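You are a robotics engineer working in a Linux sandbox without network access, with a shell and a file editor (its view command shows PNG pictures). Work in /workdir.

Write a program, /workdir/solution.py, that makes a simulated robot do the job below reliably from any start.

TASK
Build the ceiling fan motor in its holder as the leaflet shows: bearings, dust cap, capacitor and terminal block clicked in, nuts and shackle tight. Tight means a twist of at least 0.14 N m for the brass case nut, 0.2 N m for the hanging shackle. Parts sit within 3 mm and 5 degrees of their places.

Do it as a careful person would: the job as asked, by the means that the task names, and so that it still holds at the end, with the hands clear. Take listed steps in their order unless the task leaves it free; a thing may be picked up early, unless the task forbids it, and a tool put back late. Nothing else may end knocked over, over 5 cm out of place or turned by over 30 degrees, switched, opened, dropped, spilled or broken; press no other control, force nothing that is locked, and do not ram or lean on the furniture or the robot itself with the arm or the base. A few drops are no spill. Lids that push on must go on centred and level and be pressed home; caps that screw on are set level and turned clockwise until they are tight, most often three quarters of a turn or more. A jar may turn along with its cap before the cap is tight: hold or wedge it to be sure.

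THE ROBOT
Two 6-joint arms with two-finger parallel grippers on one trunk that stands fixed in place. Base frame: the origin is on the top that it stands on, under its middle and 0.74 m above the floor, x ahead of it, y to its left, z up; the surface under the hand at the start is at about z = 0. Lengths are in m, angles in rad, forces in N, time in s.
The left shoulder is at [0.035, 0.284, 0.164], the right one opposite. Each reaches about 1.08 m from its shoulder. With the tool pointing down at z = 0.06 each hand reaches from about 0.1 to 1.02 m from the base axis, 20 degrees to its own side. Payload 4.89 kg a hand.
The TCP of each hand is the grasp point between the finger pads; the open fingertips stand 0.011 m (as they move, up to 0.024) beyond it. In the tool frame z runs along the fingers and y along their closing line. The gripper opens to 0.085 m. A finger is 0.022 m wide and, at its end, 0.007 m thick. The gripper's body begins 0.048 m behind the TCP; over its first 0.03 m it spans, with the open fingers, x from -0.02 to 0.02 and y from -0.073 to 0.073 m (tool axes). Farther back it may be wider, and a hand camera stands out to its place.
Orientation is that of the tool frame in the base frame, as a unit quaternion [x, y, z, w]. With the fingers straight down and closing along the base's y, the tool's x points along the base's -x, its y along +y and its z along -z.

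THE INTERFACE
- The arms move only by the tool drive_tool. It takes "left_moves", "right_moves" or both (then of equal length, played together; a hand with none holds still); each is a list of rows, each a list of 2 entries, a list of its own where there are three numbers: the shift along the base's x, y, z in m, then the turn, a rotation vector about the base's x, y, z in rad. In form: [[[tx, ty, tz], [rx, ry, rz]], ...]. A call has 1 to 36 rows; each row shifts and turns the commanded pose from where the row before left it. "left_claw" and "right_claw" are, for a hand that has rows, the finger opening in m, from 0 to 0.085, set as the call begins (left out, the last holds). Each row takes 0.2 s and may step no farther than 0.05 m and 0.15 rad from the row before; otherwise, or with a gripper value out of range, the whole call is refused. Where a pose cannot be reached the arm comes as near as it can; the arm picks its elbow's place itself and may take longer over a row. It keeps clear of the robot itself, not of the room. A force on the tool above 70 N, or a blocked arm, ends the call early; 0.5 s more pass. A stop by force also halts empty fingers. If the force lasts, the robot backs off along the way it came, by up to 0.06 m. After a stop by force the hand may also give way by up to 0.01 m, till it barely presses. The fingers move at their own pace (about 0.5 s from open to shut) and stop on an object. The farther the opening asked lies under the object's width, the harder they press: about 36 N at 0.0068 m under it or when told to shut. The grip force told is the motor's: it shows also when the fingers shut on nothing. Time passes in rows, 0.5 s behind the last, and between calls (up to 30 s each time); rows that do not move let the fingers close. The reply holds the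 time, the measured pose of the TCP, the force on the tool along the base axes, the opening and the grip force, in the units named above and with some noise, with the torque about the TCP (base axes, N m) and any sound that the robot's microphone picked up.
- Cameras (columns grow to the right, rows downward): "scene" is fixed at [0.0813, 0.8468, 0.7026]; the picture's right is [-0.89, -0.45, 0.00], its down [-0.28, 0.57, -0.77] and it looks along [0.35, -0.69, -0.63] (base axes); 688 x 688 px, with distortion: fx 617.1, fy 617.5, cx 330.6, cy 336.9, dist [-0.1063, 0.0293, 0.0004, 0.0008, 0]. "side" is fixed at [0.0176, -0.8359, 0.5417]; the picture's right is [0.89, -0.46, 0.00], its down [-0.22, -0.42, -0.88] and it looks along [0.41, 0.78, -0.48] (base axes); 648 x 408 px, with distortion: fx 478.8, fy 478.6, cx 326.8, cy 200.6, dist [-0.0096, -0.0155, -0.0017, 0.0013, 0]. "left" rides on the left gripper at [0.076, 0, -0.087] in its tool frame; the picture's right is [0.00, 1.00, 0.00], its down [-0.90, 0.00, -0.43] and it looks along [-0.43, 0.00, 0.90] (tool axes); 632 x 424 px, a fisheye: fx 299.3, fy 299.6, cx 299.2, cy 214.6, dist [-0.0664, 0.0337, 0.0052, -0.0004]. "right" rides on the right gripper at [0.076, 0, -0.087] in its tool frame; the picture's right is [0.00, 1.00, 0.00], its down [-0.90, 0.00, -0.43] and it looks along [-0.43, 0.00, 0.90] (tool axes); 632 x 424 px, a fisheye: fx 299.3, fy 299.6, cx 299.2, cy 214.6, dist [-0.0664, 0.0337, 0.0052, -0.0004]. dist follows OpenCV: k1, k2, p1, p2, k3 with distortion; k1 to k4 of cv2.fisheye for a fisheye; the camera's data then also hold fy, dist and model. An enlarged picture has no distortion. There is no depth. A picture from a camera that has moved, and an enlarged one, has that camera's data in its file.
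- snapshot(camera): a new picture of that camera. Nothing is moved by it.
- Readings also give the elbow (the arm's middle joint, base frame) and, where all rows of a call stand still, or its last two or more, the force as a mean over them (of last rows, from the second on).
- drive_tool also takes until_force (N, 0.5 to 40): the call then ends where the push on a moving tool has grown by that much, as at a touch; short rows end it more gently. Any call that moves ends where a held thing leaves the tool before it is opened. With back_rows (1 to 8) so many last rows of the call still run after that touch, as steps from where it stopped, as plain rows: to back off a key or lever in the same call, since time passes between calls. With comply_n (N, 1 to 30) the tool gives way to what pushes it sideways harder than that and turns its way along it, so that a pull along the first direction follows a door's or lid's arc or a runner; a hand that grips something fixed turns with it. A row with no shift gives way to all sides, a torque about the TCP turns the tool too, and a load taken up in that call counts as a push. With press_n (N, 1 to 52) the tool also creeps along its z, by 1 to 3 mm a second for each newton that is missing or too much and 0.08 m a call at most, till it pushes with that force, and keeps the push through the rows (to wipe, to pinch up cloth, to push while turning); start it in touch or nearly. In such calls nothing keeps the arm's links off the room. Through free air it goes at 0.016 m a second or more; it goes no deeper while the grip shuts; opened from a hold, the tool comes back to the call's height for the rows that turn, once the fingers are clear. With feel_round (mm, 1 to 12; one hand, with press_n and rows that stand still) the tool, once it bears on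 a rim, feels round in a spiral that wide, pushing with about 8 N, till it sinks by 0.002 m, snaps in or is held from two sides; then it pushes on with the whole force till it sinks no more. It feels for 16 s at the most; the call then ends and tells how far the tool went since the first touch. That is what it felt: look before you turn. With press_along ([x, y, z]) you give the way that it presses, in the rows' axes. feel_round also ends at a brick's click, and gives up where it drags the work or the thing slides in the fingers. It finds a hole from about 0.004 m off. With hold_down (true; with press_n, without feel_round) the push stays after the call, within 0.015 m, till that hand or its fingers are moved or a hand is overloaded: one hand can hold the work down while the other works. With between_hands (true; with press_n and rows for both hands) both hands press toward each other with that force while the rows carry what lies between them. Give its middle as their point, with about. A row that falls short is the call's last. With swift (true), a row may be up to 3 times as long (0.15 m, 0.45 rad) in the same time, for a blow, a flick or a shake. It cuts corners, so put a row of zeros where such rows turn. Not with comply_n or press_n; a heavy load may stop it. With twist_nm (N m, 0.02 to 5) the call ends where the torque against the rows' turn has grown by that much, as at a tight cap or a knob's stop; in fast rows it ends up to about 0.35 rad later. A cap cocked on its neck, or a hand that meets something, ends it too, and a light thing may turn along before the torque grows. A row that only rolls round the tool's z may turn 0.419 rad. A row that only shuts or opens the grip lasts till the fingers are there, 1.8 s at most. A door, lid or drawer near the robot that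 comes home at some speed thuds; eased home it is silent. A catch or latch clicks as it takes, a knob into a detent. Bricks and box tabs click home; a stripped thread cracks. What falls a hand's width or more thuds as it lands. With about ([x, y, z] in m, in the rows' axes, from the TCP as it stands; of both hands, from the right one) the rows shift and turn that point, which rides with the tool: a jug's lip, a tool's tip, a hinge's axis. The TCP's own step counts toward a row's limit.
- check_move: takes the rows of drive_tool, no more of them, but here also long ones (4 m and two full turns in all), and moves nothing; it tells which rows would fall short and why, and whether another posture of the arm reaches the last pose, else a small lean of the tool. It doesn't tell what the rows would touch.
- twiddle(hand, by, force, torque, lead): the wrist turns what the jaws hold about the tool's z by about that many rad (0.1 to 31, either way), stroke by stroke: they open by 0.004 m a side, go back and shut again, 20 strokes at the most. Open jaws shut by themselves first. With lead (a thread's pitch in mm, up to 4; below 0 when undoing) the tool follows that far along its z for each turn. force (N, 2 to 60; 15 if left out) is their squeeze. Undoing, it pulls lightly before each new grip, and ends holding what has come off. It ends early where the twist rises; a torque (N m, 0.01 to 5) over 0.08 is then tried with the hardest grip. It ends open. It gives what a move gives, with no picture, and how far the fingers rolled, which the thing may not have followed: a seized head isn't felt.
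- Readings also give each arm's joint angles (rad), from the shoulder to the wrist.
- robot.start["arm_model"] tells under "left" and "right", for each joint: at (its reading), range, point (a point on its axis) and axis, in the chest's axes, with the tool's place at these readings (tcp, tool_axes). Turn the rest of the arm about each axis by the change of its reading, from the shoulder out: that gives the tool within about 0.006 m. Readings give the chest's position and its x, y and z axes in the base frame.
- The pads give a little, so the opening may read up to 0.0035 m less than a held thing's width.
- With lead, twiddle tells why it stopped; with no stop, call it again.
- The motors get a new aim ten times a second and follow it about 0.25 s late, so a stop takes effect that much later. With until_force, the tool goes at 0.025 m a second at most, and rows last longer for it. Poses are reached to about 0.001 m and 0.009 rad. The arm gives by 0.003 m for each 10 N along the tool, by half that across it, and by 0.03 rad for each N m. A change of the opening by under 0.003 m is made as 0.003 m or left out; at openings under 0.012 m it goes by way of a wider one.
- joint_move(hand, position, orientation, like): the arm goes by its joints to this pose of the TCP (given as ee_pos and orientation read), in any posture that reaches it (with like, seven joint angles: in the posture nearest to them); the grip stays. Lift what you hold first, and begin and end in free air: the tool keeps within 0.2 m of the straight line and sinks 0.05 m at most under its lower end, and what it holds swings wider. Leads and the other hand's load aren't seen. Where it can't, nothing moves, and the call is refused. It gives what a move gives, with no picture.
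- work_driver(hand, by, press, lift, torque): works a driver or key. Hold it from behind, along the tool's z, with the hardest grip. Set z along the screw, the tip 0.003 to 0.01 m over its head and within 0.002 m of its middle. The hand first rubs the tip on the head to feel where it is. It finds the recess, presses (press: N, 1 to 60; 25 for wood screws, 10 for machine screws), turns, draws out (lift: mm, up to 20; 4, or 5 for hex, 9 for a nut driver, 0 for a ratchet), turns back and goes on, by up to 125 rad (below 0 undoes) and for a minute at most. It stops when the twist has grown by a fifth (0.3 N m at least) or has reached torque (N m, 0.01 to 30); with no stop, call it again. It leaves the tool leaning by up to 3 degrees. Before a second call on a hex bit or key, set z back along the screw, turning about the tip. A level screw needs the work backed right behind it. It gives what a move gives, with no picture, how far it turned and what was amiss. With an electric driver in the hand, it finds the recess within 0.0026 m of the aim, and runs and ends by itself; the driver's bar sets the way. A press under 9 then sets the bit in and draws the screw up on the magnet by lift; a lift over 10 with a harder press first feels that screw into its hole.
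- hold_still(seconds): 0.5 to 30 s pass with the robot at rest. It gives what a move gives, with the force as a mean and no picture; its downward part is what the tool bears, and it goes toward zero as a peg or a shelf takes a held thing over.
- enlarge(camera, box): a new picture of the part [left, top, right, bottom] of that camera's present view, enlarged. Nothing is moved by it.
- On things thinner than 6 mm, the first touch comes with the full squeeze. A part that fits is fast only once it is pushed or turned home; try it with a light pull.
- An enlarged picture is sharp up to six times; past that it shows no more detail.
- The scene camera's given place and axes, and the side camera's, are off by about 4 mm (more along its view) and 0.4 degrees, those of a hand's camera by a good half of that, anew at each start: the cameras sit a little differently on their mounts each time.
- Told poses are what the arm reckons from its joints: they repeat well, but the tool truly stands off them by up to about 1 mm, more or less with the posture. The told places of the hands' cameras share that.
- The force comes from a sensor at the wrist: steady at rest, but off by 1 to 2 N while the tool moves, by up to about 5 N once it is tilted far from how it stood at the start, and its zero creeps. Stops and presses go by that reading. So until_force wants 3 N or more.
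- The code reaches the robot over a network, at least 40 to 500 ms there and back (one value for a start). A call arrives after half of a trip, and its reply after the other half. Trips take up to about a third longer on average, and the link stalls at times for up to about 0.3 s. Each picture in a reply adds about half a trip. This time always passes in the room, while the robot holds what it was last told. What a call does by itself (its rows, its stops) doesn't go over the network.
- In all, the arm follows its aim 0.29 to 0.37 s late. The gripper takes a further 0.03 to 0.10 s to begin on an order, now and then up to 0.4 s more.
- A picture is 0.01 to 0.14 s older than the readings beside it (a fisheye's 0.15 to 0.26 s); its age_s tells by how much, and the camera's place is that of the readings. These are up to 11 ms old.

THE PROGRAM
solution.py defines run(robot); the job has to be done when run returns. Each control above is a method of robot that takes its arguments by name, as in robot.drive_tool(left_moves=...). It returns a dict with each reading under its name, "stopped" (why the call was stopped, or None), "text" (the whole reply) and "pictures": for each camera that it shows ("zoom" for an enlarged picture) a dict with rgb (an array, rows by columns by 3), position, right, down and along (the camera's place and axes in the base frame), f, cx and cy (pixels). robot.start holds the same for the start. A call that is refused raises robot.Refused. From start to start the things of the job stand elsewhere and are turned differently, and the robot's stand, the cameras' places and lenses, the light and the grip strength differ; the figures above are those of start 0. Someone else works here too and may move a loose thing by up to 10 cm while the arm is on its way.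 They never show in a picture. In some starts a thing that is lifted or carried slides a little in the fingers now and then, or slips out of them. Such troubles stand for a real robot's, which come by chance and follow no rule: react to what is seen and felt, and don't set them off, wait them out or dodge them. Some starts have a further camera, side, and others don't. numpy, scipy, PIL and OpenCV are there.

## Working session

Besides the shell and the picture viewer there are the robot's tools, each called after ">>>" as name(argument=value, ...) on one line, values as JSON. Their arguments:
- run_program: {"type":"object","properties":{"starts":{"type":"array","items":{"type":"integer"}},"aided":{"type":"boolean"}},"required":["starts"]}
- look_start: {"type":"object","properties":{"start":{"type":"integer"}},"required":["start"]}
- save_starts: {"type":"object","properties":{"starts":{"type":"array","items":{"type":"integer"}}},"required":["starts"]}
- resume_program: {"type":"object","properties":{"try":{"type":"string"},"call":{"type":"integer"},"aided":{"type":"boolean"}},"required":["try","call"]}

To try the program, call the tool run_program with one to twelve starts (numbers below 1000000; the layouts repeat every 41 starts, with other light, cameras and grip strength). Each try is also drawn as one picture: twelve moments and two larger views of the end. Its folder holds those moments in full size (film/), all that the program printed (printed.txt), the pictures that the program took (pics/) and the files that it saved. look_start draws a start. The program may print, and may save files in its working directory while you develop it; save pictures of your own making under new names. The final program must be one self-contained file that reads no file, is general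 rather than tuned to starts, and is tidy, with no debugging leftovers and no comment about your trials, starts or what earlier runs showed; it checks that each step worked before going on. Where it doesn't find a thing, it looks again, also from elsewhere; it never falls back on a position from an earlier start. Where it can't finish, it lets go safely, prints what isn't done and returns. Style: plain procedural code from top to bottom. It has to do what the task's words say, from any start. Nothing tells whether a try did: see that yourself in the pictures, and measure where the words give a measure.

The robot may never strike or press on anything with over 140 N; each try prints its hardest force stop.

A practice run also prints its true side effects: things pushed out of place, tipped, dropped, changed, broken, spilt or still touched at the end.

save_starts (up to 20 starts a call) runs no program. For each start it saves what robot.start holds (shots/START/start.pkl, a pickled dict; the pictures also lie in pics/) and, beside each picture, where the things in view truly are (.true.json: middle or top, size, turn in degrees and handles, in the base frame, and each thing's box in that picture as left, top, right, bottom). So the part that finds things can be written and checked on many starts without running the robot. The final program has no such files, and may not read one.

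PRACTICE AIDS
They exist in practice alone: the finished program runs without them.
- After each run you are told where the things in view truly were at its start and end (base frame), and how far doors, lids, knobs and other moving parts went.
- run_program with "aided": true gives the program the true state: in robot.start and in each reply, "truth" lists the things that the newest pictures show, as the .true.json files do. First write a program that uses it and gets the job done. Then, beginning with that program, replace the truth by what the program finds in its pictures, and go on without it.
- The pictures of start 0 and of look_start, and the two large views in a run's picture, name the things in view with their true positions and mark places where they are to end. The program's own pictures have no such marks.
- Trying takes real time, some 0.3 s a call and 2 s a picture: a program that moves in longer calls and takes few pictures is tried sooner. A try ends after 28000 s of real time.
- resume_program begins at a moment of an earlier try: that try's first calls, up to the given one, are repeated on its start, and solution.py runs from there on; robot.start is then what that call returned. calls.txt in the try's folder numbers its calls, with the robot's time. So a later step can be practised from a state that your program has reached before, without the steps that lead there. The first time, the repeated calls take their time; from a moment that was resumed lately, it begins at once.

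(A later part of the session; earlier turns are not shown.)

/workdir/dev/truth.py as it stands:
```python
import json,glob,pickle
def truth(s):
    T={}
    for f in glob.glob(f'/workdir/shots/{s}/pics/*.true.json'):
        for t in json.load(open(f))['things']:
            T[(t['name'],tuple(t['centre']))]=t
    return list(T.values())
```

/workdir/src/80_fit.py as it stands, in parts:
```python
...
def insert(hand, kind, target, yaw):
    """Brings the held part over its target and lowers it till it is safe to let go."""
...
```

```bash
cd /workdir && cat src/60_grip.py src/70_handle.py
```

```text
# ---------------------------------------------------------------- choosing a grip

# Of each part, in mm: half its width at the grip, the stretch of its height that the pads may touch and how low they
# may reach as it is fitted. Then in degrees the least, the best and the greatest lean of the hand for fitting it.
GRIPS = {'red bearing': (16, 0, 10, 5, (-30, 10, 50)),
         'rotor ring': (6.2, 3, 17, 9, (-30, 0, 30)),
         'stator': (4.9, 116, 148, 100, (-50, 0, 50)),
         'spacer': (10.7, 0, 14, 3, (-60, 40, 60)),
         'cover': (22, 25, 36.5, 26.5, (30, 40, 60)),
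         'washer': (8, 0, 2, -4.5, (-20, 0, 30)),
         'nut': (9.9, 16, 28, 14, (0, 0, 0)),
         'blue bearing': (17.5, 0, 11, 5, (20, 40, 60)),
         'dust cap': (25, 0, 11, 1.5, (20, 40, 60)),
         'carrier plate': (9.4, 11, 27.8, 11.5, (0, 30, 60)),
         'terminal block': (15, 0, 11.5, 6, (-40, 0, 40)),
         'capacitor': (12.6, 18, 38, 18, (-50, 0, 50)),
         'sleeve': (9.4, 8, 27, 8, (0, 30, 60)),
         'canopy': (14.8, 56, 68, 57.5, (0, 30, 50)),
         'shackle': (16.2, 32, 53, 28, (0, 0, 0))}
FINGER_ROOM = 0.004
STEEPEST = np.radians(62)


def stations(kind, T):
    """Where the part can be gripped: a frame whose y is the closing line, the width, and the length along z to touch."""
    half, low, high = np.array(GRIPS[kind][:3]) * MM
    middle, found = (low + high) / 2 * UP, []
    for yaw in range(0, 360, 90 if kind in ('terminal block', 'shackle') else 15):
        R = rot(np.radians(yaw) * UP)
        width = {'terminal block': 0.0154, 'shackle': 0.0266}.get(kind, 2 * half) if yaw % 180 else 2 * half
        for out in (0.0537, -0.0537) if kind == 'rotor ring' else (0,):
            found.append((frame(middle + out * R[:, 1], R), width, high - low))
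    if abs(T[2, 2]) < 0.5 and kind in ('nut', 'spacer', 'sleeve', 'capacitor', 'shackle'):
        length, up = W['shapes'][kind]['height'], unit(T[2, :3] * [1, 1, 0])
        found += [(frame(length / 2 * UP, np.c_[cross(way, up), way, up]), length, 0.01) for way in (UP, -UP)]
    return found


def seat_pads(S, width, length, lean, floors, aside):
    """The tool's pose on the part that gives the pads the best touch at a station, and the length of that touch.

    floors: planes (normal, height) in the part's frame that the pads stay above. aside: where on the pads it lies."""
    R, tip = S[:3, :3] @ downward(0, lean), finger_reach(width)
    x, z = (grid.ravel() * MM for grid in np.meshgrid([aside / MM] if aside else np.arange(-12, 12.1), np.arange(-15, 40, 0.5)))
    corners = box_corners(hand_boxes(width + 2 * FINGER_ROOM, width)[:2]).reshape(-1, 3)
    along = np.linspace(-0.5, 0.5, 25) * length
    across, depth = x[:, None] + along * np.sin(lean), tip - z[:, None] + along * np.cos(lean)
    touching = (abs(across) < 0.0095) * (depth > 0.0025) * (depth < 0.0355)
    for normal, height in floors:
        n = normal @ R
        touching *= ((corners @ n).min() - x * n[0] - z * n[2] + normal @ S[:3, 3] > height - 1e-5)[:, None]
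    firm = length * np.mean(touching * np.minimum(1, 0.3 + depth / 0.008), 1)
    i = np.argmax((firm - 0.2 * abs(x) + 0.02 * z + 1) * (firm > 0))
    return frame(S[:3, 3] - R @ (x[i], 0, z[i]), R), length * touching[i].mean()


def grips_on(thing, fitting, thorough):
    """Grips on the part as it lies, each with a cost. With fitting, only those with which it can be fitted.

    With thorough, also those that take it with the pads' edges or high up."""
    kind, grips = thing['kind'], []
    floor, (least, best, most) = GRIPS[kind][3] * MM, GRIPS[kind][4]
    ground = cloud_of(thing)[:, 2].min() + (floor if kind == 'washer' else 0.0015)
    rises, asides = ((0, 0.005, 0.0115), (0, -0.005, 0.005, -0.008, 0.008)) if thorough else ((0, 0.005), (0,))
    if kind == 'washer':
        rises, asides = (0,), (-0.004,)
    flipped = turned(thing['T'], thing['T'][:3, 0] * np.pi, middle_of(thing))
    for T in (thing['T'], flipped) if kind in REVERSIBLE else (thing['T'],):
        seats = {}
        for S, width, length in stations(kind, T):
            slope, lengthwise = abs(T[2, :3] @ S[:3, 1]), S[2, 2] < 0.9
            for lean in range(least, most + 1, 10) if fitting else range(-170, 181, 10):
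                steep = np.pi - tilt_of(T[:3, :3] @ S[:3, :3] @ downward(0, np.radians(lean)))
                if steep > STEEPEST or slope > 0.6 or (lengthwise and fitting):
                    continue
                for rise, aside in product(rises, asides):
                    floors = [(T[2, :3], ground + rise - T[2, 3])]
                    floors += [(UP, floor if fitting else 0.0015)] * (abs(lean) < 62 and not lengthwise)
                    key = (lean, rise, aside, width, *np.round(T[2, :3] @ S[:3, :3], 2))
                    if key not in seats:
                        G, touch = seat_pads(S, width, length, np.radians(lean), floors, aside)
                        seats[key] = inverse(S) @ G, touch
                    G, touch = seats[key]
                    if touch > min(0.002, 0.4 * length) and not (grips and np.allclose(grips[-1]['G'], S @ G)):
                        cost = 0.3 * steep ** 2 + 2 * slope + 20 * rise + 30 * abs(aside) + 0.004 / (touch + 0.002)
                        grips.append(dict(cost=cost + 0.01 * abs(lean - best) * fitting, T=T, S=S, G=S @ G, width=width, lean=lean))
    return grips


def boxes_for(grip):
    return hand_boxes(grip['width'] + 2 * FINGER_ROOM, grip['width'])


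def hover_height(thing, T, width):
    """How far the hand has to rise from its grip for the fingertips to be well above the part."""
    tips = moved(T, box_corners(hand_boxes(width)[:2]))[..., 2].min()
    return max(cloud_of(thing)[:, 2].max() - tips + 0.012, 0.03)


def crowding(room):
    """The cost of having so little room."""
    return np.inf if room < 0.0007 else 0.0015 / room


def hand_cost(T, boxes, around):
    """The cost, for its lack of room, of the hand's coming straight down to this pose."""
    cost = 0
    for z in (0, 0.012, 0.03):
        if cost < np.inf:
            cost = max(cost, crowding(room_at(shifted(T, z * UP), boxes, around, most=0.01)))
    return cost


def arm_fits(hand, T, boxes, around, rise):
    return all(arm_room(hand, shifted(T, z * UP), boxes, around) is not None for z in (0, rise))


def best_goal(hand, grip, goals, around):
    """Of the (cost, pose) goals for the part the one that suits this grip best: (cost, pose of the tool)."""
    boxes, options, best = boxes_for(grip), [], (np.inf, None)
    for cost, goal in goals:
        T = goal @ grip['G']
        q = joints_for(hand, T)
        if q is not None:
            options.append((cost + 0.1 * abs(q[5]) + 0.1 * abs(q[4] - np.pi / 2), T))
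    for cost, T in sorted(options, key=lambda option: option[0]):
        if cost + crowding(0.008) < best[0]:
            cost += hand_cost(T, boxes, around)
            if cost < best[0] and arm_fits(hand, T, boxes, around, 0.09):
                best = (cost, T)
    return best


def plan_grip(thing, goals_for, fitting, thorough=False):
    """The best hand and grip to take the part from where it lies to one of its goals; None if there is none."""
    arounds = {(hand, park): scene(hand, [thing], park) for hand in HANDS for park in range(len(PARKS))}
    own, costs = np.float32(thinned(form_of(thing)['cloud'], 1500).T), hand_costs(middle_of(thing))
    options = [(grip['cost'] + costs[hand] + 0.3 * (W['parked'][OTHER[hand]] != park), hand, park, grip)
               for grip in grips_on(thing, fitting, thorough) for hand, park in arounds]
    ends, best = {}, dict(cost=np.inf)
    for cost, hand, park, grip in sorted(options, key=lambda option: option[0]):
        G, T, boxes, around = grip['G'], grip['T'] @ grip['G'], boxes_for(grip), arounds[hand, park]
        key = (hand, park, *np.round(np.r_[inverse(G)[:3, 3] * 10, G[2, :3], G[0, :3] * (thing['kind'] in KEYED)], 3))
        if cost + grip.get('crowding', 0.15) + ends.get(key, (0.3,))[0] >= best['cost']:
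            continue
        if 'crowding' not in grip:
            nearly_shut = hand_boxes(grip['width'] + 2 * FINGER_ROOM, grip['width'] + 0.003)
            grip['crowding'] = hand_cost(T, boxes, around) if hand_gap(G, nearly_shut, own, 0.002) > 0.0005 else np.inf
        cost += grip['crowding']
        if cost < best['cost'] and arm_fits(hand, T, boxes, around, hover_height(thing, T, grip['width'])):
            if key not in ends:
                ends[key] = best_goal(hand, grip, goals_for(hand, grip, around), around)
            if cost + ends[key][0] < best['cost']:
                best = dict(grip, hand=hand, park=park, goal=ends[key][1] @ inverse(G), cost=cost + ends[key][0])
    return best if 'hand' in best else None


def free_spots(thing):
    """For each hand the places on the bench with the most room for setting the part down."""
    tree, spots = cKDTree(scene('right', [thing])['points'][:2].T), {}
    grid = np.array([(x, y, 0) for x in np.arange(0.2, 0.63, 0.015) for y in np.arange(-0.5, 0.45, 0.015)])
    grid = grid[[within_reach('part', spot + (0.06, 0, 0)) and within_reach('part', spot - (0, 0.05, 0)) for spot in grid]]
    room = tree.query(grid[:, :2])[0] - form_of(thing)['size']
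    for hand in HANDS:
        reach = norm((grid * MIRROR[hand] - SHOULDER)[:, :2])
        cost = (0.015 / np.clip(room, 1e-4, 0.06) + 5 * np.maximum(0, abs(reach - 0.48) - 0.12) + 0.5 * norm(grid - middle_of(thing))
                + 3 * np.maximum(0, (grid * MIRROR[hand])[:, 1] - 0.1))
        spots[hand] = []
        for i in np.argsort(cost):
            if len(spots[hand]) < 3 and room[i] > 0.012 and all(norm(grid[i] - spot) > 0.06 for _, spot in spots[hand]):
                spots[hand].append((cost[i], grid[i]))
    return spots


def plan_move(thing):
    """A plan to set the part down at a free place: upright, or else on its side so that it can be stood up next."""
    kind, spots, boxes = thing['kind'], free_spots(thing), hand_boxes(0.04)
    places = {}
    for hand in HANDS:
        around = scene(hand, [thing], 0)
        places[hand] = [(cost, spot, R) for cost, spot in spots[hand] for R in rest_axes(UPRIGHT, 360, 30)]
        for cost, spot, R in list(places[hand]) if len(KINDS[kind][3]) > 1 else ():
            T = frame(spot + R @ (0.025, 0, 0.025), R @ downward(0, -0.6))
            if hand_cost(T, boxes, around) < 0.2 and arm_fits(hand, T, boxes, around, 0.05) and norm(spot - middle_of(thing)) > 0.02:
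                places[hand] += [(cost + 3, spot, R @ rot(ON_SIDE) @ rot(turn * UP)) for turn in (0, np.pi)]

    def goals_for(hand, grip, around):
        S = grip['S'][:3, :3]
        roll = rot(-heading(S[:, 0] if S[2, 2] > 0.9 else S[:, 2]) * UP)
        return [(cost, resting(kind, R @ roll, spot)) for cost, spot, R in places[hand]
                if (R @ roll @ grip['G'][:3, :3])[2, 2] < -np.cos(STEEPEST) and abs(R[2] @ roll @ S[:, 1]) < 0.1]

    return plan_grip(thing, goals_for, False) or plan_grip(thing, goals_for, False, True)


# ---------------------------------------------------------------- picking up and setting down

def lower(hand, T, force=5, step=0.002):
    """Lowers the tool to the pose, or till it meets something. Tells how far above the pose it has ended."""
    glide(hand, T, step, until_force=force)
    return tool(hand)[2, 3] - T[2, 3]


def rise(hand, height, **options):
    return glide(hand, shifted(W['aim'][hand], height * UP), 0.012, **options)


def set_fingers(hand, width):
    drive(hand, [], claw=width, wait=4)


def shut_on(hand, kind):
    """Grips a part: a washer gently, lest it flips, and the rubber sleeve so lightly that it stays round."""
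    if kind == 'sleeve':
        for width in (0.0184, 0.018, 0.0176, 0.0172):
            set_fingers(hand, width)
            log('sleeve', mm(width), mm(opening(hand)), grip_force(hand))
            if grip_force(hand) > 1.5:
                break
            set_fingers(hand, 0.023)
    else:
        for width in (0.0175, 0.0135) if kind == 'washer' else (0,):
            set_fingers(hand, width)


def holding(hand):
    """Makes sure that the part is still between the fingers."""
    if abs(opening(hand) - W['held'][hand]['width']) > 0.0025 or grip_force(hand) < 1:
        raise Missing(f"the {W['held'][hand]['kind']} has left the fingers")


def pick_up(thing, plan):
    hand, form, wide = plan['hand'], form_of(thing), plan['width'] + 2 * FINGER_ROOM
    thing['T'] = plan['T']
    height = hover_height(thing, thing['T'] @ plan['G'], plan['width'])
    make_way(hand, plan['park'])
    travel(hand, shifted(thing['T'] @ plan['G'], height * UP), claw=wide, wait=2)
    pics = [screened(photo(hand, middle_of(thing), form['size'] + 0.01), thing)]
    score, found = search(form, [thing['T']], pics, 0.008, 0.5 * MM)[0]
    T = fit(form, thing['T'], pics, (1, 1, 0.2, 0.3, 0.3, 2), reaches=(1, 0.7, 0.5, 0.35))
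    log('hover', thing['kind'], pics[0]['name'], round(score, 2), round(match(form, T, pics), 2), 'search', mm(found[:3, 3] - thing['T'][:3, 3]), 'fit', mm(T[:3, 3] - thing['T'][:3, 3]), deg(rotvec(T[:3, :3] @ thing['T'][:3, :3].T)))
    if score < 0.3 or apart(found, thing['T'])[0] > 0.003:
        raise Missing(f"the {thing['kind']} has been moved")
    thing['T'], grasp = T, T @ plan['G']
    heights = [height, *np.arange(height - 0.002, 0.01, -0.004), 0.008, 0.006, 0.004, 0.002, 0]
    if drive(hand, [shifted(grasp, z * UP) for z in heights], until_force=6) and apart(tool(hand), grasp)[0] > 0.002:
        rise(hand, height)
        raise Missing(f"the fingers met something at the {thing['kind']}")
    settle(hand, grasp)
    off = moved(inverse(tool(hand)), grasp[:3, 3])
    shut_on(hand, thing['kind'])
    log('gripped', mm(off), 'width', mm(opening(hand)), mm(plan['width']), W['reading'][hand + '_grasp_force'], force_on(hand))
    if not -0.007 < opening(hand) - plan['width'] < 0.003 or grip_force(hand) < 1:
        set_fingers(hand, wide)
        rise(hand, height)
        raise Missing(f"the fingers missed the {thing['kind']}")
    thing.update(grip=shifted(inverse(plan['G']), 0.5 * off * (1, 0, 1)), width=opening(hand), wide=wide)
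    W['held'][hand] = thing
    rise(hand, 0.045, wait=1)
    holding(hand)


def look_in_hand(hand):
    """Measures how the part sits in the fingers, also where it has slid or turned in them."""
    thing = W['held'][hand]
    holding(hand)
    form, T, closing = form_of(thing), tool(hand) @ thing['grip'], tool(hand)[:3, 1]
    middle = moved(T, form['middle'])
    pics = [photo(hand, middle, form['size'] + 0.012)]
    ray = unit(middle - pics[0]['eye'])
    axes = np.c_[unit(cross(closing, ray)), closing, unit(ray - closing * (ray @ closing))]
    large, reaches = form['size'] > 0.04, (1.5, 1, 0.7, 0.5, 0.35, 0.25)
    F = fit(form, T, pics, (1, 2, 0.3 if large else 0.03, 0.3, 0.5 if large else 0.1, 0.3), axes, reaches)
    poses = [shifted(turned(T, angle * closing, middle), -drop * UP)
             for angle in np.radians(np.arange(-30, 31, 3)) for drop in (-0.003, 0, 0.003, 0.006, 0.01)]
    slid = max((fit(form, S, pics, (2, 2, 1 if large else 0.2, 1, 3, 1), axes, reaches)
                for _, S in search(form, poses, pics, 0.003, 0.5 * MM)[:8]), key=lambda S: evidence(form, S, pics))
    for name, S in (('in hand', F), ('  slid', slid)):
        log(name, pics[0]['name'], round(match(form, T, pics), 2), round(match(form, S, pics), 2), round(evidence(form, S, pics)), mm((moved(S, form['middle']) - middle) @ tool(hand)[:3, :3]), deg(rotvec(S[:3, :3] @ T[:3, :3].T) @ tool(hand)[:3, :3]))
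    if match(form, slid, pics) > match(form, F, pics) + 0.1 and evidence(form, slid, pics) > 1.3 * evidence(form, F, pics):
        F = slid
    if thing['kind'] == 'cover':
        F = turned_to_marks('holes', F, pics, 5)
    thing['grip'] = inverse(tool(hand)) @ F


def carrying(hand, T):
    """The pose of the tool that puts the part it holds at this pose."""
    return T @ inverse(W['held'][hand]['grip'])


def let_go(hand):
    """Opens the fingers and notes where the part is."""
    thing = W['held'].pop(hand)
    thing['T'] = tool(hand) @ thing['grip']
    set_fingers(hand, thing['wide'])
    return thing


def set_down(hand, T):
    travel(hand, carrying(hand, shifted(T, 0.03 * UP)))
    look_in_hand(hand)
    lower(hand, carrying(hand, shifted(T, 0.005 * UP)), 5, 0.003)
    short = lower(hand, carrying(hand, shifted(T, -0.004 * UP)), 3.5, 0.001)
    log('set down', mm(short - 0.004))
    thing = let_go(hand)
    thing.update(T=T, sure=False)
    rise(hand, hover_height(thing, tool(hand), thing['wide']))
```

```bash
cd /workdir && cat src/80_fit.py src/90_job.py
```

```text
# ---------------------------------------------------------------- fitting a part

# Of each part: what it goes onto and, as heights of its foot over that thing's origin in mm, from where it is lowered,
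# where it may catch on the way, below which it may be let go, how low the hand must be able to take it, and its home.
FITS = {'red bearing': ('case', 31, [27], 25, 23.5, 21),
        'rotor ring': ('case', 48, [44, 41], 38.5, 37.5, 34),
        'stator': ('case', 43, [39, 31], 27, 23, 22),
        'spacer': ('shaft', 181, [177, 94], 85, 60, 59.8),
        'cover': ('case', 181, [62, 51], 49, 44, 44),
        'washer': ('stud', 67, [64], 60, 56, 48.5),
        'nut': ('stud in washer', 67, [64], 60, 55, 50.5),
        'blue bearing': ('shaft', 181, [177, 94, 81], 85, 77, 74),
        'dust cap': ('shaft', 181, [167, 84, 81], 82, 77, 77),
        'carrier plate': ('shaft', 181, [177], 140, 94, 94),
        'terminal block': ('carrier plate', 12, [8], 7, 4, 3),
        'capacitor': ('carrier plate', 14, [10], 9, 4, 3),
        'sleeve': ('shaft', 181, [177], 150, 122, 121.8),
        'canopy': ('shaft', 181, [139, 123, 97], 105, 95, 94.8),
        'shackle': ('shaft', 181, [177], 175, 168, 162.8)}
POCKETS = {'terminal block': (-24, 0), 'capacitor': (25, 0)}

# Parts that click in: the fingers' opening for pressing on them and the height of their top, in mm.
CLICKS = {'red bearing': (18, 10), 'blue bearing': (21, 11), 'dust cap': (26, 12), 'terminal block': (6, 17), 'capacitor': (14, 38)}

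# Parts that screw on: the twist in N m that makes them tight, and how high in mm the fingertips are while turning them.
THREADS = {'nut': (0.14, 69.5), 'shackle': (0.2, 194)}


def fitted(kind):
    return [thing for thing in W['things'] if thing['kind'] == kind and not thing.get('loose')]


def target_for(kind):
    """What the next part of this kind goes onto, as it is known so far."""
    name = FITS[kind][0]
    if name.startswith('stud'):
        return dict(kind=name, T=W['case']['T'] @ frame(np.r_[STUDS[len(fitted(kind))], 0] * MM))
    return dict(kind=name, T=W['case']['T']) if name == 'shaft' else fitted(name)[0]


def seat(kind, target, height, yaw=0.):
    """The part's pose on its target with its foot at this height in mm."""
    return target['T'] @ frame(np.r_[POCKETS.get(kind, (0, 0)), height] * MM, rot(yaw * UP))


def yaws_for(kind):
    return np.radians(np.arange(0, 360, {'cover': 120, 'terminal block': 180}.get(kind, 15)))


def lookouts(hand, T):
    """Two poses side by side, straight above the given one, where the open hand has room."""
    boxes, around = hand_boxes(0.085), scene(hand)
    for height in np.arange(0.02, 0.2, 0.01):
        poses = [shifted(T, height * UP + side * T[:3, 1]) for side in (-0.016, 0, 0.016)]
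        if all(room_at(P, boxes, around) > 0.012 for P in poses):
            break
    return poses


def sight(hand, poses, thing, rises=(0,)):
    """Measures a thing in the holder from these poses of the tool. Tells how well it matches."""
    form, pics = form_of(thing), []
    for T in poses[::2]:
        travel(hand, T, claw=0.085)
        pics.append(screened(photo(hand, middle_of(thing), form['size'] + 0.008), thing))
    tilt, turns = 0.1 if thing['kind'] in ('case', 'stud', 'stud in washer') else 1, [np.zeros(3)]
    if thing['kind'] in ('carrier plate', 'terminal block', 'capacitor', 'canopy'):
        turns += [0.035 * level(angle) for angle in np.arange(6) * np.pi / 3]
    yaws = np.radians(np.arange(-12, 13, 3)) if thing['kind'] in ('carrier plate', 'terminal block', 'shackle') else [0]
    poses = [turned(turned(thing['T'], yaw * UP), turn) for yaw in yaws for turn in turns]
    T = max((fit(form, T, pics, (1, 1, 0.2 if len(rises) == 1 else 1, tilt, tilt, 2), reaches=(0.8, 0.6, 0.45, 0.35, 0.25, 0.2))
             for _, T in search(form, poses, pics, 0.004, 0.4 * MM, np.array(rises) * MM)[:3]), key=lambda T: match(form, T, pics))
    if thing['kind'] == 'case':
        T = turned_to_marks('studs', T, pics, 8)
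    log('sight', thing['kind'], pics[0]['name'], round(match(form, T, pics), 2), mm(moved(T, form['middle']) - middle_of(thing)), deg(rotvec(T[:3, :3] @ thing['T'][:3, :3].T)))
    thing['T'] = T
    return match(form, T, pics)


def foot_height(hand, target):
    return moved(inverse(target['T']), (tool(hand) @ W['held'][hand]['grip'])[:3, 3])[2] / MM


def slide_on(hand, kind, target, yaw):
    """Lowers the held part on its way home till it is held up, slowly where it may catch. Tells its height."""
    _, _, catches, _, lowest, home = FITS[kind]
    for force in (5, 7, 7):
        heights = [foot_height(hand, target)]
        while heights[-1] > home - 2:
            heights.append(heights[-1] - (1 if any(-2 < heights[-1] - z < 6 for z in catches + [lowest, home]) else 3.5))
        drive(hand, [carrying(hand, seat(kind, target, z, yaw)) for z in heights[1:]], wait=1, until_force=force)
        height = foot_height(hand, target)
        log('slid to', round(height, 1), force_on(hand))
        if height < lowest + 1.5 or height > heights[0] - 1:
            break
    return height


def insert(hand, kind, target, yaw):
    """Brings the held part over its target and lowers it till it is safe to let go."""
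    _, start, _, safe, _, _ = FITS[kind]
    travel(hand, carrying(hand, seat(kind, target, start + 20, yaw)), wait=2)
    look_in_hand(hand)
    above = carrying(hand, seat(kind, target, start, yaw))
    glide(hand, above, 0.004, until_force=6, wait=1)
    settle(hand, above)
    for _ in range(3):
        height = slide_on(hand, kind, target, yaw)
        holding(hand)
        if height < safe:
            return
        before = tool(hand)
        drive(hand, [], wait=4, press_n=8, feel_round=3, press_along=[0, 0, -1])
        log('felt', mm(tool(hand)[:3, 3] - before[:3, 3]))
        if foot_height(hand, target) > height - 1.5:
            break
        target = dict(target, T=shifted(target['T'], (tool(hand) - before)[:3, 3] * (1, 1, 0)))
    if foot_height(hand, target) > safe:
        raise Trouble(f'the {kind} does not go in')


def press_home(hand, thing, target, yaw, force):
    """Presses on the part's top with both fingertips. Tells how far above its home it then is, in mm."""
    kind = thing['kind']
    width, top = np.array(CLICKS[kind]) * MM
    centre, boxes = moved(seat(kind, target, FITS[kind][5], yaw), top * UP), hand_boxes(width)
    around, poses, R = scene(hand, [thing]), [], W['aim'][hand][:3, :3]
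    for lean in sorted(np.arange(-1, 1.01, 0.1), key=abs):
        axes = downward(heading(R[:, 1]) + np.pi / 2, lean)
        T = frame(centre - axes @ (-0.011 * np.sign(lean) * (abs(lean) > 0.05), 0, finger_reach(width)), axes)
        if arm_room(hand, T, boxes, around) is not None:
            poses.append((min(0.002, hand_gap(T, hand_boxes(opening(hand), width)[4:], around['points'], 0.003)), T))
    T = max(poses, key=lambda item: item[0])[1]
    log('press lean', deg(np.pi - tilt_of(T)), mm(max(p[0] for p in poses)))
    rise(hand, max(0.002, T[2, 3] + 0.014 - W['aim'][hand][2, 3]))
    glide(hand, shifted(T, 0.014 * UP), 0.008, until_force=6)
    set_fingers(hand, width)
    log('press touch', mm(lower(hand, shifted(T, -0.004 * UP), 4, 0.001) - 0.004))
    drive(hand, [], wait=10, press_n=force, press_along=[0, 0, -1])
    log('pressed', mm(tool(hand)[:3, 3] - T[:3, 3]))
    glide(hand, shifted(T, 0.004 * UP), 0.003, wait=1)
    height = lower(hand, shifted(T, -0.004 * UP), 4, 0.001) - 0.004
    glide(hand, shifted(T, 0.012 * UP), 0.004)
    log('height after press', mm(height), W['heard'])
    return height / MM


def click_in(hand, thing, target, yaw):
    """Presses the part till it is heard to snap in, or sits as low as it does when it has."""
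    for force in (32, 45):
        height = press_home(hand, thing, target, yaw, force)
        if W['heard'] and height < 2.5:
            return
    if height > 1:
        raise Trouble(f"the {thing['kind']} does not click in")


def window(hand, T, width, around):
    """How far the tool can roll round its axis from this pose: anticlockwise and clockwise."""
    boxes, ends = hand_boxes(width + 2 * FINGER_ROOM, width), []
    for way in (-0.1, 0.1):
        angle = 0
        while True:
            P = turned(T, (angle + way) * T[:3, 2])
            if abs(angle) > 6 or arm_room(hand, P, boxes, around) is None or room_at(P, boxes, around, most=0.005) < 0.002:
                break
            angle += way
        ends.append(abs(angle))
    return ends


def roll(hand, T, start, end, step, claw, **options):
    """Sets the fingers at pose T rolled clockwise by start, then rolls on to end. Tells whether it was stopped."""
    angles = np.r_[start, start, np.linspace(start, end, int(abs(end - start) / step) + 2)]
    return drive(hand, [turned(T, angle * T[:3, 2]) for angle in angles], claw, **options)


def hold_canopy(hand):
    """Presses on the canopy's shoulder. That jams it on the shaft, which would else turn along with the shackle.

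    Gives the pose to which the hand has to withdraw."""
    top, boxes, around = moved(fitted('canopy')[0]['T'], 0.054 * UP), hand_boxes(0.012), scene(hand)
    for lean, yaw in product((64, 60), (80, 70, 90, 60, 100, 50, 110, 120)):
        side = -np.radians(yaw) * MIRROR[hand][1]
        R = downward(side, -np.radians(lean))
        T = frame(top + 0.031 * level(side) - R @ (0.011, 0, finger_reach(0.012)), R)
        away = shifted(T, 0.02 * UP - 0.14 * R[:, 2])
        if joints_for(hand, T) is not None and route(hand, W['aim'][hand], away, hand_boxes(0.085, 0.012), around):
            travel(hand, away, claw=0.012)
            glide(hand, shifted(T, 0.012 * UP), 0.01, until_force=8)
            log('canopy touch', mm(lower(hand, shifted(T, -0.006 * UP), 4, 0.001) - 0.006))
            drive(hand, [], wait=8, press_n=35, press_along=[0, 0, -1], hold_down=True)
            return away
    raise Trouble('the canopy cannot be held')


def tighten(hand, thing, T, back, ahead):
    """Turns the held part down its thread stroke by stroke, and at last in small steps. Tells the twists it met.

    T: where the hand takes hold anew. back, ahead: how far it has room to roll."""
    kind, width, grasp = thing['kind'], thing['width'], W['aim'][hand]
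    stroke, wide = (np.pi, 0.045) if kind in KEYED else (back + ahead, thing['wide'])
    angle, rolled, twists, zeros = 0., 0., np.zeros(1), [W['reading'][hand + '_torque'][2]]
    tight = THREADS[kind][0]
    while rolled < 60 and (twists > 1.45 * tight).sum() < 2 and (twists > 0.08).sum() < (10 if max(twists) > 1.2 * tight else 20):
        if angle > ahead - 0.1:
            W['held'].pop(hand, None)
            if grasp is not T or kind in KEYED:
                drive(hand, [], claw=wide, wait=3)
                glide(hand, turned(T, angle * T[:3, 2]), 0.002)
            roll(hand, T, angle, angle - stroke, 0.4, wide)
            grasp, angle = T, angle - stroke
            zeros.append(W['reading'][hand + '_torque'][2])
        seated, before = max(twists[-3:]) > 0.08, joints_of(hand)[5]
        limit, end = 0.3 if seated else 0.14, min(ahead, angle + (0.25 if seated else stroke))
        stopped = roll(hand, grasp, angle, end, 0.07 if seated else 0.3, 0., wait=2, twist_nm=limit)
        gone = joints_of(hand)[5] - before
        angle, rolled = angle + gone, rolled + max(gone, 0.1)
        twist = W['reading'][hand + '_torque'][2] - np.mean(zeros)
        twists = np.r_[twists, (limit if seated else 0.1) if stopped and 'torque' in stopped else twist]
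        log('rolled', round(rolled, 2), 'twist', round(twists[-1], 3), mm(opening(hand)), force_on(hand))
        if abs(opening(hand) - width) > 0.004:
            raise Missing(f'the {kind} has left the fingers')
    return twists


def screw_on(hand, thing):
    """Screws the held part on till it is tight, and lets go of it."""
    kind, grasp, other = thing['kind'], W['aim'][hand], OTHER[hand]
    tight, tips = THREADS[kind]
    T = frame(np.r_[grasp[:2, 3], tips * MM + finger_reach(thing['width'])], grasp[:3, :3])
    back, ahead = window(hand, T, thing['width'], scene(hand))
    log('window', back, ahead)
    if back + ahead < (np.pi if kind in KEYED else 0.6):
        raise Trouble(f'no room to turn the {kind}')
    away = hold_canopy(other) if kind == 'shackle' else None
    thing['T'] = grasp @ thing['grip']
    try:
        twists = tighten(hand, thing, T, back, ahead)
    finally:
        W['held'].pop(hand, None)
        set_fingers(hand, thing['wide'])
        if away is not None:
            rise(other, 0.025)
            glide(other, away)
    if max(twists) < tight:
        raise Trouble(f'the {kind} took a twist of only {max(twists):.2f} N m')


def seen_home(hand, thing, target, yaw):
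    """Backs away from the part just fitted and looks whether it sits where it belongs."""
    kind = thing['kind']
    home = thing['T'] = seat(kind, target, FITS[kind][5], yaw)
    poses = lookouts(hand, W['aim'][hand])
    glide(hand, poses[1], 0.012)
    score = sight(hand, poses, thing, np.arange(-2, 9))
    off = (middle_of(thing) - moved(home, form_of(thing)['middle'])) / MM
    good = score > 0.35 and abs(off[2]) < 2.7 and norm(off[:2]) < 3 and tilt_of(thing['T']) < 0.07
    if good:
        thing['T'] = shifted(thing['T'], -off[2] * MM * UP)
    return good


def mount(hand, thing, target, yaw):
    """Fits the held part, makes it fast and checks it."""
    kind = thing['kind']
    W['heard'] = False
    insert(hand, kind, target, yaw)
    checkpoint(kind.split()[0] + '_in')
    if kind in THREADS:
        screw_on(hand, thing)
        yaw = heading((inverse(target['T']) @ tool(hand) @ thing['grip'])[:3, 0])
    else:
        let_go(hand)
    if kind in CLICKS:
        click_in(hand, thing, target, yaw)
    if not seen_home(hand, thing, target, yaw):
        log('NOT HOME')
        if not DEV.get('lenient'):
            raise Trouble(f'the {kind} does not sit in its place')
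    thing['loose'] = False


# ---------------------------------------------------------------- the job

PARTS = ['red bearing', 'rotor ring', 'stator', 'spacer', 'cover', 'washer', 'washer', 'washer', 'nut', 'nut', 'nut',
         'blue bearing', 'dust cap', 'carrier plate', 'terminal block', 'capacitor', 'sleeve', 'canopy', 'shackle']


def plan_fit(thing, target):
    """A plan to take the part from where it lies straight onto its target; None if there is none."""
    kind = thing['kind']
    goals = [seat(kind, target, FITS[kind][4], yaw) for yaw in yaws_for(kind)]

    def goals_for(hand, grip, around):
        if kind in THREADS:
            return [(3 / (0.1 + sum(window(hand, goal @ grip['G'], grip['width'], around))), goal) for goal in goals[::2]]
        return [(0, goal) for goal in goals]

    return plan_grip(thing, goals_for, True)


def neighbours(thing, gap):
    """The loose parts within this gap of the thing, the nearest first."""
    tree = cKDTree(cloud_of(thing))
    gaps = [(tree.query(cloud_of(other))[0].min(), other) for other in W['things'] if other.get('loose') and other is not thing]
    return [other for distance, other in sorted(gaps, key=lambda item: item[0]) if distance < gap]


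def burdens(thing):
    """The loose parts that lie or lean on the thing."""
    tree, top = cKDTree(cloud_of(thing)[:, :2]), middle_of(thing)[2]
    return [other for other in neighbours(thing, 0.006) if cloud_of(other)[:, 2].min() > top - 0.004
            and tree.query(middle_of(other)[:2])[0] < 0.012
            or 0.2 < abs(other['T'][2, 2]) < 0.98 and cloud_of(other)[:, 2].max() > cloud_of(thing)[:, 2].max()]


def move_away(thing):
    """Sets a part down where it is free. Tells whether there was a way to."""
    plan = plan_move(thing)
    if plan:
        log('move', thing['kind'], [plan[k] for k in ('hand', 'park', 'lean')], round(plan['cost'], 2), mm(plan['goal'][:3, 3]))
        pick_up(thing, plan)
        set_down(plan['hand'], plan['goal'])
    return plan is not None


def fit_part(kind):
    """Fits the next part of this kind, after clearing it and standing it up if need be."""
    for _ in range(6):
        thing, target = locate(kind), target_for(kind)
        thing['chosen'] = 2
        log('located', kind, DEV['n'] - 1, round(thing['score'], 2), mm(middle_of(thing)), deg(tilt_of(thing['T'])))
        if any(confirmed(other, other['kind']) and any(other is burden for burden in burdens(thing)) and move_away(other)
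               for other in neighbours(thing, 0.006)):
            continue
        plan = plan_fit(thing, target)
        if plan:
            break
        if not move_away(thing) and not any(other['kind'] != 'washer' and confirmed(other, other['kind']) and move_away(other)
                                            for other in neighbours(thing, 0.05)):
            thing['chosen'] = -2
            raise Trouble(f'the fingers have no room at the {kind}')
    else:
        raise Trouble(f'the {kind} cannot be stood up')
    hand, yaw = plan['hand'], heading((inverse(target['T']) @ plan['goal'])[:3, 0])
    log('plan', [plan[k] for k in ('hand', 'park', 'lean')], round(plan['cost'], 2), deg(yaw))
    make_way(hand, plan['park'])
    if sight(hand, lookouts(hand, seat(kind, target, FITS[kind][1], yaw) @ plan['G']), target) < 0.25:
        raise Trouble(f'the place for the {kind} cannot be made out')
    pick_up(thing, plan)
    mount(hand, thing, target, yaw)


def back_off(hand):
    """Lifts the hand, with what it holds, straight up till it is clear of things."""
    boxes, around = hand_boxes(opening(hand)), scene(hand)
    W['aim'][hand], load = tool(hand), load_of(hand)
    for height in np.arange(0, 0.2, 0.01):
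        T = shifted(W['aim'][hand], height * UP)
        if room_at(T, boxes, around, load) > 0.015 or arm_room(hand, T, boxes, around) is None:
            break
    if height:
        glide(hand, T, 0.004, until_force=25)


def put_back(hand):
    """Sets what the hand holds down where it came from, or else lets it go on whatever is below."""
    thing = W['held'][hand]
    try:
        set_down(hand, thing['T'])
    except Missing:
        raise
    except Trouble:
        lower(hand, shifted(tool(hand), -0.25 * UP), 5, 0.004)
        let_go(hand)
        back_off(hand)


def recover():
    """After a step that went wrong: frees the hands, and puts back what they still hold."""
    for hand in HANDS:
        thing = W['held'].get(hand)
        try:
            if thing:
                holding(hand)
            back_off(hand)
            if thing:
                put_back(hand)
        except Missing:
            W['last_seen'] = tool(hand)[:3, 3]
            W['held'].pop(hand)
            forget(thing)
            set_fingers(hand, thing['wide'])
            back_off(hand)


def persist(tries, step, *arguments):
    """Does a step, and does it anew if it goes wrong."""
    for _ in range(tries):
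        try:
            return step(*arguments)
        except Trouble as trouble:
            reason = str(trouble)
            log('TROUBLE', trouble)
            recover()
            checkpoint('recovered')
    raise Lost(reason)


def survey():
    find_holder()
    add_found(PARTS, survey_pictures())


def unfitted():
    return [kind for index, kind in enumerate(PARTS) if len(fitted(kind)) <= PARTS[:index].count(kind)]


def withdraw():
    for hand in HANDS:
        make_way(hand, 0)


def run(robot):
    begin(robot)
    try:
        persist(3, survey)
        for kind in PARTS:
            persist(6, fit_part, kind)
    except (Lost, Trouble) as reason:
        print(f"Stopped, because {reason}. Not fitted: {', '.join(unfitted())}.")
    else:
        print('The motor is built.')
    try:
        persist(2, withdraw)
    except (Lost, Trouble) as reason:
        print(f'The hands are not parked, because {reason}.')
```

```bash
cd /workdir && cat dev/hooks.py dev/go.py dev/lg.sh dev/sub.py dev/lib.py
```

```text
# ======== dev hooks
import glob, pickle, time, os, sys, traceback, json
DEV = dict(n=0, calls=0, t0=time.time(), pics=[])
def log(*a):
    with open('log.txt', 'a') as f: print(f"[{DEV['calls']} {W['reading'].get('clock',0):.0f}s]", *a, file=f)
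def mm(v): return (np.asarray(v) * 1000).round(1).tolist()
def deg(v): return np.degrees(v).round(1).tolist()
_call, _photo = call, photo
def call(name, **a):
    DEV['calls'] += 1
    r = _call(name, **a)
    DEV['last'] = r
    if r.get('stopped') and 'as much as was asked' not in r['stopped'] or name in ('twiddle',) or any(k in a for k in ('press_n',)) or 'thud' in r['text'] or 'sound' in r['text'] or 'heard' in r['text']:
        h = 'left' if 'left_moves' in a or a.get('hand') == 'left' else 'right'
        log('  ', name, {k: v for k, v in a.items() if 'moves' not in k}, '->', [l[:170] for l in r['text'].split('\n') if not l.startswith(('left_', 'right_', 'chest', 'clock', 'left joints', 'right joints'))],
            mm(r[h + '_ee_pos']), 'F', r[h + '_ft_force'], 'M', r[h + '_torque'], 'w', r[h + '_width'])
    if 'truth' in r:
        for t in r['truth']: DEV.setdefault('truth', {})[t['name']] = t
    return r
def photo(hand, point, size):
    aim = W['aim'][hand]; pic = _photo(hand, point, size); open('track.txt', 'a').write(f"{DEV['n'] + 1} {hand} {mm(tool(hand)[:3, 3] - aim[:3, 3])} {mm(rotvec(tool(hand)[:3, :3] @ aim[:3, :3].T))}\n"); DEV['n'] += 1; pic['name'] = n = f"p{DEV['n']:03d}"
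    cv2.imwrite(n + '.jpg', pic['rgb'][:, :, ::-1], [cv2.IMWRITE_JPEG_QUALITY, 97])
    pickle.dump(dict({k: v for k, v in pic.items() if k not in ('rgb', 'layers')}, tool=tool(hand), width=opening(hand), bench=dict(W['bench']), call=DEV['calls']), open(n + '.pkl', 'wb'))
    return pic
def checkpoint(name):
    if DEV.get('nocheck'): return
    pickle.dump(dict(W={k: v for k, v in W.items() if k not in ('robot', 'shapes', 'reading')}, calls=DEV['calls'], n=DEV['n'], clock=W['reading']['clock'], ee=W['reading']['right_ee_pos']), open(f"state_{DEV['calls']:04d}_{name}.pkl", 'wb'))
    log('== checkpoint', name, f"real {time.time()-DEV['t0']:.0f}s cpu {time.process_time():.0f}s")
def restore(robot, f=None):
    if f is None:
        for f in sorted(glob.glob('/workdir/runs/*_start' + os.getcwd().split('_start')[-1] + '/state_*.pkl'))[::-1]:
            s = pickle.load(open(f, 'rb'))
            if abs(s.get('clock', -9) - robot.start['clock']) < 2.5 and norm(np.array(s['ee']) - robot.start['right_ee_pos']) < 0.002: break
        else: raise SystemExit('no checkpoint at clock %s' % robot.start['clock'])
    s = pickle.load(open(f, 'rb')); W.clear(); W.update(s['W'], robot=robot, reading=robot.start, shapes=build_shapes()); DEV.update(calls=s['calls'], n=s['n'])
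    W['pictured'] = {}; W.setdefault('heard', False); W.setdefault('misread', {'right': [np.array([-.0008, .0006, -.0002])], 'left': [np.array([.0007, .0001, .0002])]})
KINDNAME = {'bright rotor ring': 'rotor ring', 'rewound stator': 'stator', 'brass spacer': 'spacer', 'small copper-brown cover': 'cover', 'case washer': 'washer', 'blue carrier plate': 'carrier plate', 'black rubber sleeve': 'sleeve', 'copper-brown canopy': 'canopy', 'red-sealed bearing': 'red bearing', 'brass case nut': 'nut', 'blue-sealed bearing': 'blue bearing', 'steel dust cap': 'dust cap', 'white can capacitor': 'capacitor', 'terminal block': 'terminal block', 'hanging shackle': 'shackle'}
def true_off(thing):
    c = [np.array(t.get('middle', t.get('centre'))) - middle_of(thing) for t in DEV['last'].get('truth', DEV.get('truths', [])) if KINDNAME.get(t['name']) == thing['kind']]
    return 'true-est ' + str(mm(min(c, key=norm))) if c else ''
_call2 = call
def call(name, **a):
    r = _call2(name, **a)
    if r.get('truth'): DEV['truths'] = r['truth']
    return r
_inspect, _sight = inspect, sight
def inspect(thing):
    k, m = thing['kind'], middle_of(thing); ok = _inspect(thing)
    log('inspect', k, '->', thing['kind'] if ok else 'NOT THERE', f"p{DEV['n'] - 1:03d}", round(thing['score'], 2), mm(middle_of(thing)), 'moved', round(1000 * norm(middle_of(thing) - m), 1), 'tilt', deg(tilt_of(thing['T'])), true_off(thing))
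    return ok
def sight(hand, poses, thing, rises=(0,)):
    s = _sight(hand, poses, thing, rises)
    if true_off(thing): log('   ', true_off(thing))
    return s
def guarded(step):
    def f(*a):
        try: return step(*a)
        except (Trouble, Lost): raise
        except Exception:
            log('BUG', traceback.format_exc()); raise Trouble('bug')
    return f
def run(robot):
    try:
        if robot.start['clock'] > 5: restore(robot)
        else:
            begin(robot); persist(3, guarded(survey))
            log('things', [(t['kind'], round(t.get('score', 0), 2), mm(middle_of(t))) for t in W['things']])
            log('survey lacks', [k for i, k in enumerate(PARTS) if sum(t['kind'] == k for t in W['things']) <= PARTS[:i].count(k)])
            checkpoint('survey')
        DEV['lenient'] = LENIENT
        for kind in unfitted():
            try:
                persist(4, guarded(fit_part), kind); checkpoint(kind.split()[0])
            except (Lost, Trouble) as e:
                log('GAVE UP', kind, e)
                if kind in ('stator', 'cover', 'carrier plate', 'canopy'): break
        log('unfitted', unfitted())
        persist(2, withdraw); log('END')
    except Exception:
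        log('FATAL', traceback.format_exc())
LENIENT = True
#!/bin/bash
# lg.sh dir from to [width]: log lines between two call numbers
awk -v a=$2 -v b=$3 '{n=substr($1,2)+0} /^\[/ && n>=a && n<=b' /workdir/runs/$1/log.txt | grep -v "checkpoint\|   slid" | sed 's/; the commanded pose is now the measured one//; s/drive_tool //; s/, /,/g' | cut -c1-${4:-190}
def sub(f,a,b,n=1):
    f='/workdir/src/'+f if '/' not in f else f
    s=open(f).read(); assert s.count(a)==n,(f,a,s.count(a)); open(f,'w').write(s.replace(a,b))
def between(f,a,b,new):
    f='/workdir/src/'+f if '/' not in f else f
    s=open(f).read(); i=s.index(a); j=s.index(b,i) if b else len(s); open(f,'w').write(s[:i]+new+s[j:])
import os; os.environ["OPENBLAS_NUM_THREADS"]="1"; import cv2; cv2.setNumThreads(1)
import glob, json, time, os, sys, pickle
for f in sorted(glob.glob('/workdir/src/*.py')): exec(compile(open(f).read(), f, 'exec'))
W['shapes']=SH=build_shapes(); W['bench']={}
def load(f,hand=None):
    c=json.load(open(f[:-4]+'.json')); rgb=np.ascontiguousarray(cv2.imread(f)[:,:,::-1])
    hand=hand or ('left' if 'left' in f else 'right')
    return dict(rgb=rgb,eye=np.array(c['position']),axes=np.array([c['right'],c['down'],c['along']]),f=c['f'],centre=np.array([c['cx'],c['cy']]),screens=[],layers={},hand=hand,name=f)
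def overlay(form,T,pic,size=420,crop=True):
    _,uv,n,l=outline(form,T,pic,3000)
    c=project(pic,moved(T,form['middle'])); r=form['size']*1.15*pic['f']/norm(moved(T,form['middle'])-pic['eye'])
    if not crop: c=np.array([316,316.]); r=316
    k=size/2/r; im=cv2.warpAffine(pic['rgb'][:,:,::-1].copy(),np.array([[k,0,size/2-k*c[0]],[0,k,size/2-k*c[1]]]),(size,size),flags=2)
    im=(255*(im/255.)**.75).astype(np.uint8)
    for p in (uv-c)*k+size/2: cv2.circle(im,(int(p[0]*8),int(p[1]*8)),6,(0,255,0),-1,cv2.LINE_AA,3)
    return im
def sheet(ims,cols):
    ims=list(ims)
    while len(ims)%cols: ims.append(0*ims[0])
    cv2.imwrite('/workdir/dev/m.png',np.vstack([np.hstack(ims[i:i+cols]) for i in range(0,len(ims),cols)]))
def label(im,t): cv2.putText(im,t,(2,12),0,.42,(0,255,255),1); return im
sys.path.insert(0,'/workdir/dev')
from truth import truth
NAMES={'bright rotor ring':'rotor ring','rewound stator':'stator','brass spacer':'spacer','small copper-brown cover':'cover','case washer':'washer','blue carrier plate':'carrier plate','black rubber sleeve':'sleeve','copper-brown canopy':'canopy','red-sealed bearing':'red bearing','brass case nut':'nut','blue-sealed bearing':'blue bearing','steel dust cap':'dust cap'}
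def survey_dir(s): return '/workdir/runs/007_start0' if s==0 else f'/workdir/runs/008_start{s}'
def lp(d,n):
    p=pickle.load(open(f'{d}/p{n:03d}.pkl','rb')); p['rgb']=np.ascontiguousarray(cv2.imread(f'{d}/p{n:03d}.jpg')[:,:,::-1]); p['layers']={}; W['bench'].update(p['bench']); return p
def state(d,name=''):
    s=pickle.load(open(sorted(glob.glob(f'{d}/state_*{name}*.pkl'))[-1],'rb')); W.update(s['W']); return s
def mm(v): return (np.asarray(v)*1000).round(1).tolist()
def deg(v): return np.degrees(v).round(1).tolist()
```

```bash
cd /workdir && for s in 1 2 12; do echo == $s; grep -h "things" runs/036_start$s/log.txt | cut -c1-1500; grep -h "survey lacks" runs/036_start$s/log.txt; done; python3 - <<'E'
import sys; sys.path.insert(0,'dev')
from truth import truth
for s in (1,2,12):
    t=truth(s)
    print(s,[ (k['name'],[round(v*1000) for v in k.get('middle',k.get('centre',k.get('top')))]) for k in (t if isinstance(t,list) else t.values()) if 'stand' in k['name'] or 'stator' in k['name'] or 'tray' in k['name']])
E
```

```text
== 1
[50 122s] things [('case', 0.66, [364.6, -20.4, 37.2]), ('holder', 0, [364.6, -20.4, 19.5]), ('cover', 0.83, [417.0, 178.0, 18.0]), ('canopy', 0.86, [251.6, 204.8, 35.4]), ('stator', 0.34, [463.8, -214.7, 77.8]), ('rotor ring', 0.9, [310.3, 354.4, 9.7]), ('carrier plate', 0.79, [136.8, -18.2, 13.8]), ('blue bearing', 0.94, [167.7, -118.5, 5.5]), ('dust cap', 0.93, [486.4, -489.7, 5.9]), ('red bearing', 0.9, [279.3, -309.9, 4.9]), ('tray', 0.71, [424.2, -354.7, 10.8]), ('washer', 0.95, [426.7, -308.7, 20.8]), ('washer', 0.95, [428.1, -400.7, 20.8]), ('washer', 0.91, [427.5, -354.7, 20.9]), ('capacitor', 0.88, [555.7, 303.4, 12.9]), ('terminal block', 0.78, [191.3, -383.8, 8.5]), ('sleeve', 0.76, [555.8, -421.7, 13.5]), ('spacer', 0.74, [338.1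, -334.5, 10.7]), ('nut', 0.72, [228.9, -309.7, 9.6]), ('nut', 0.67, [379.0, -471.6, 9.8]), ('nut', 0.66, [551.9, -324.8, 9.7]), ('shackle', 0.52, [500.2, -108.1, 13.3])]
[50 122s] survey lacks []
== 2
[50 137s] things [('case', 0.75, [364.7, -19.8, 37.2]), ('holder', 0, [364.7, -19.8, 19.5]), ('cover', 0.86, [400.7, 198.3, 18.3]), ('canopy', 0.82, [150.3, 23.0, 35.3]), ('stator', 0.36, [391.1, -198.1, 77.5]), ('rotor ring', 0.88, [591.2, 391.8, 10.0]), ('carrier plate', 0.84, [443.8, 365.6, 14.1]), ('blue bearing', 0.94, [156.9, -142.5, 5.4]), ('dust cap', 0.9, [118.0, -249.7, 5.8]), ('red bearing', 0.87, [483.8, 22.3, 5.0]), ('tray', 0.67, [431.2, -341.4, 10.6]), ('washer', 0.95, [434.7, -295.1, 20.8]), ('washer', 0.93, [434.6, -387.2, 20.9]), ('washer', 0.9, [434.2, -341.2, 20.9]), ('sleeve', 0.85, [566.2, -336.1, 13.4]), ('capacitor', 0.85, [158.6, 236.9, 13.1]), ('terminal block', 0.73, [610.4, -386.1, 8.5]), ('nut', 0.72, [312.0, -271.2, 9.6]), ('nut', 0.71, [243.6, -51.8, 9.7]), ('nut', 0.68, [111.1, -170.1, 9.7]), ('spacer', 0.64, [150.3, -222.4, 10.5]), ('shackle', 0.5, [523.4, -371.0, 13.2])]
[50 137s] survey lacks []
== 12
[50 121s] things [('case', 0.79, [365.3, -20.0, 37.2]), ('holder', 0, [365.3, -20.0, 19.5]), ('cover', 0.87, [424.8, 207.1, 18.1]), ('canopy', 0.79, [141.1, 116.1, 35.2]), ('stator', 0.35, [466.4, -197.9, 77.6]), ('rotor ring', 0.91, [614.7, 302.3, 9.9]), ('carrier plate', 0.81, [324.1, 384.5, 14.1]), ('blue bearing', 0.93, [168.5, -89.9, 5.5]), ('dust cap', 0.9, [600.7, -334.4, 5.8]), ('red bearing', 0.72, [96.3, -297.1, 5.0]), ('tray', 0.64, [435.6, -355.4, 10.7]), ('washer', 0.95, [437.8, -309.1, 19.9]), ('washer', 0.95, [438.4, -401.4, 20.9]), ('washer', 0.92, [438.6, -355.3, 20.9]), ('capacitor', 0.83, [178.6, 223.3, 12.8]), ('sleeve',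 0.79, [288.1, -371.7, 13.4]), ('nut', 0.71, [340.7, -176.3, 9.8]), ('terminal block', 0.68, [340.8, -236.8, 8.5]), ('nut', 0.66, [278.5, -235.7, 9.7]), ('nut', 0.65, [369.9, -343.3, 20.8]), ('spacer', 0.65, [452.3, -465.4, 7.0]), ('shackle', 0.46, [390.6, -381.6, 24.3])]
[50 121s] survey lacks []
1 [('rewound stator', [460, -209, 82])]
2 [('rewound stator', [395, -197, 82])]
12 [('rewound stator', [463, -197, 82])]
```

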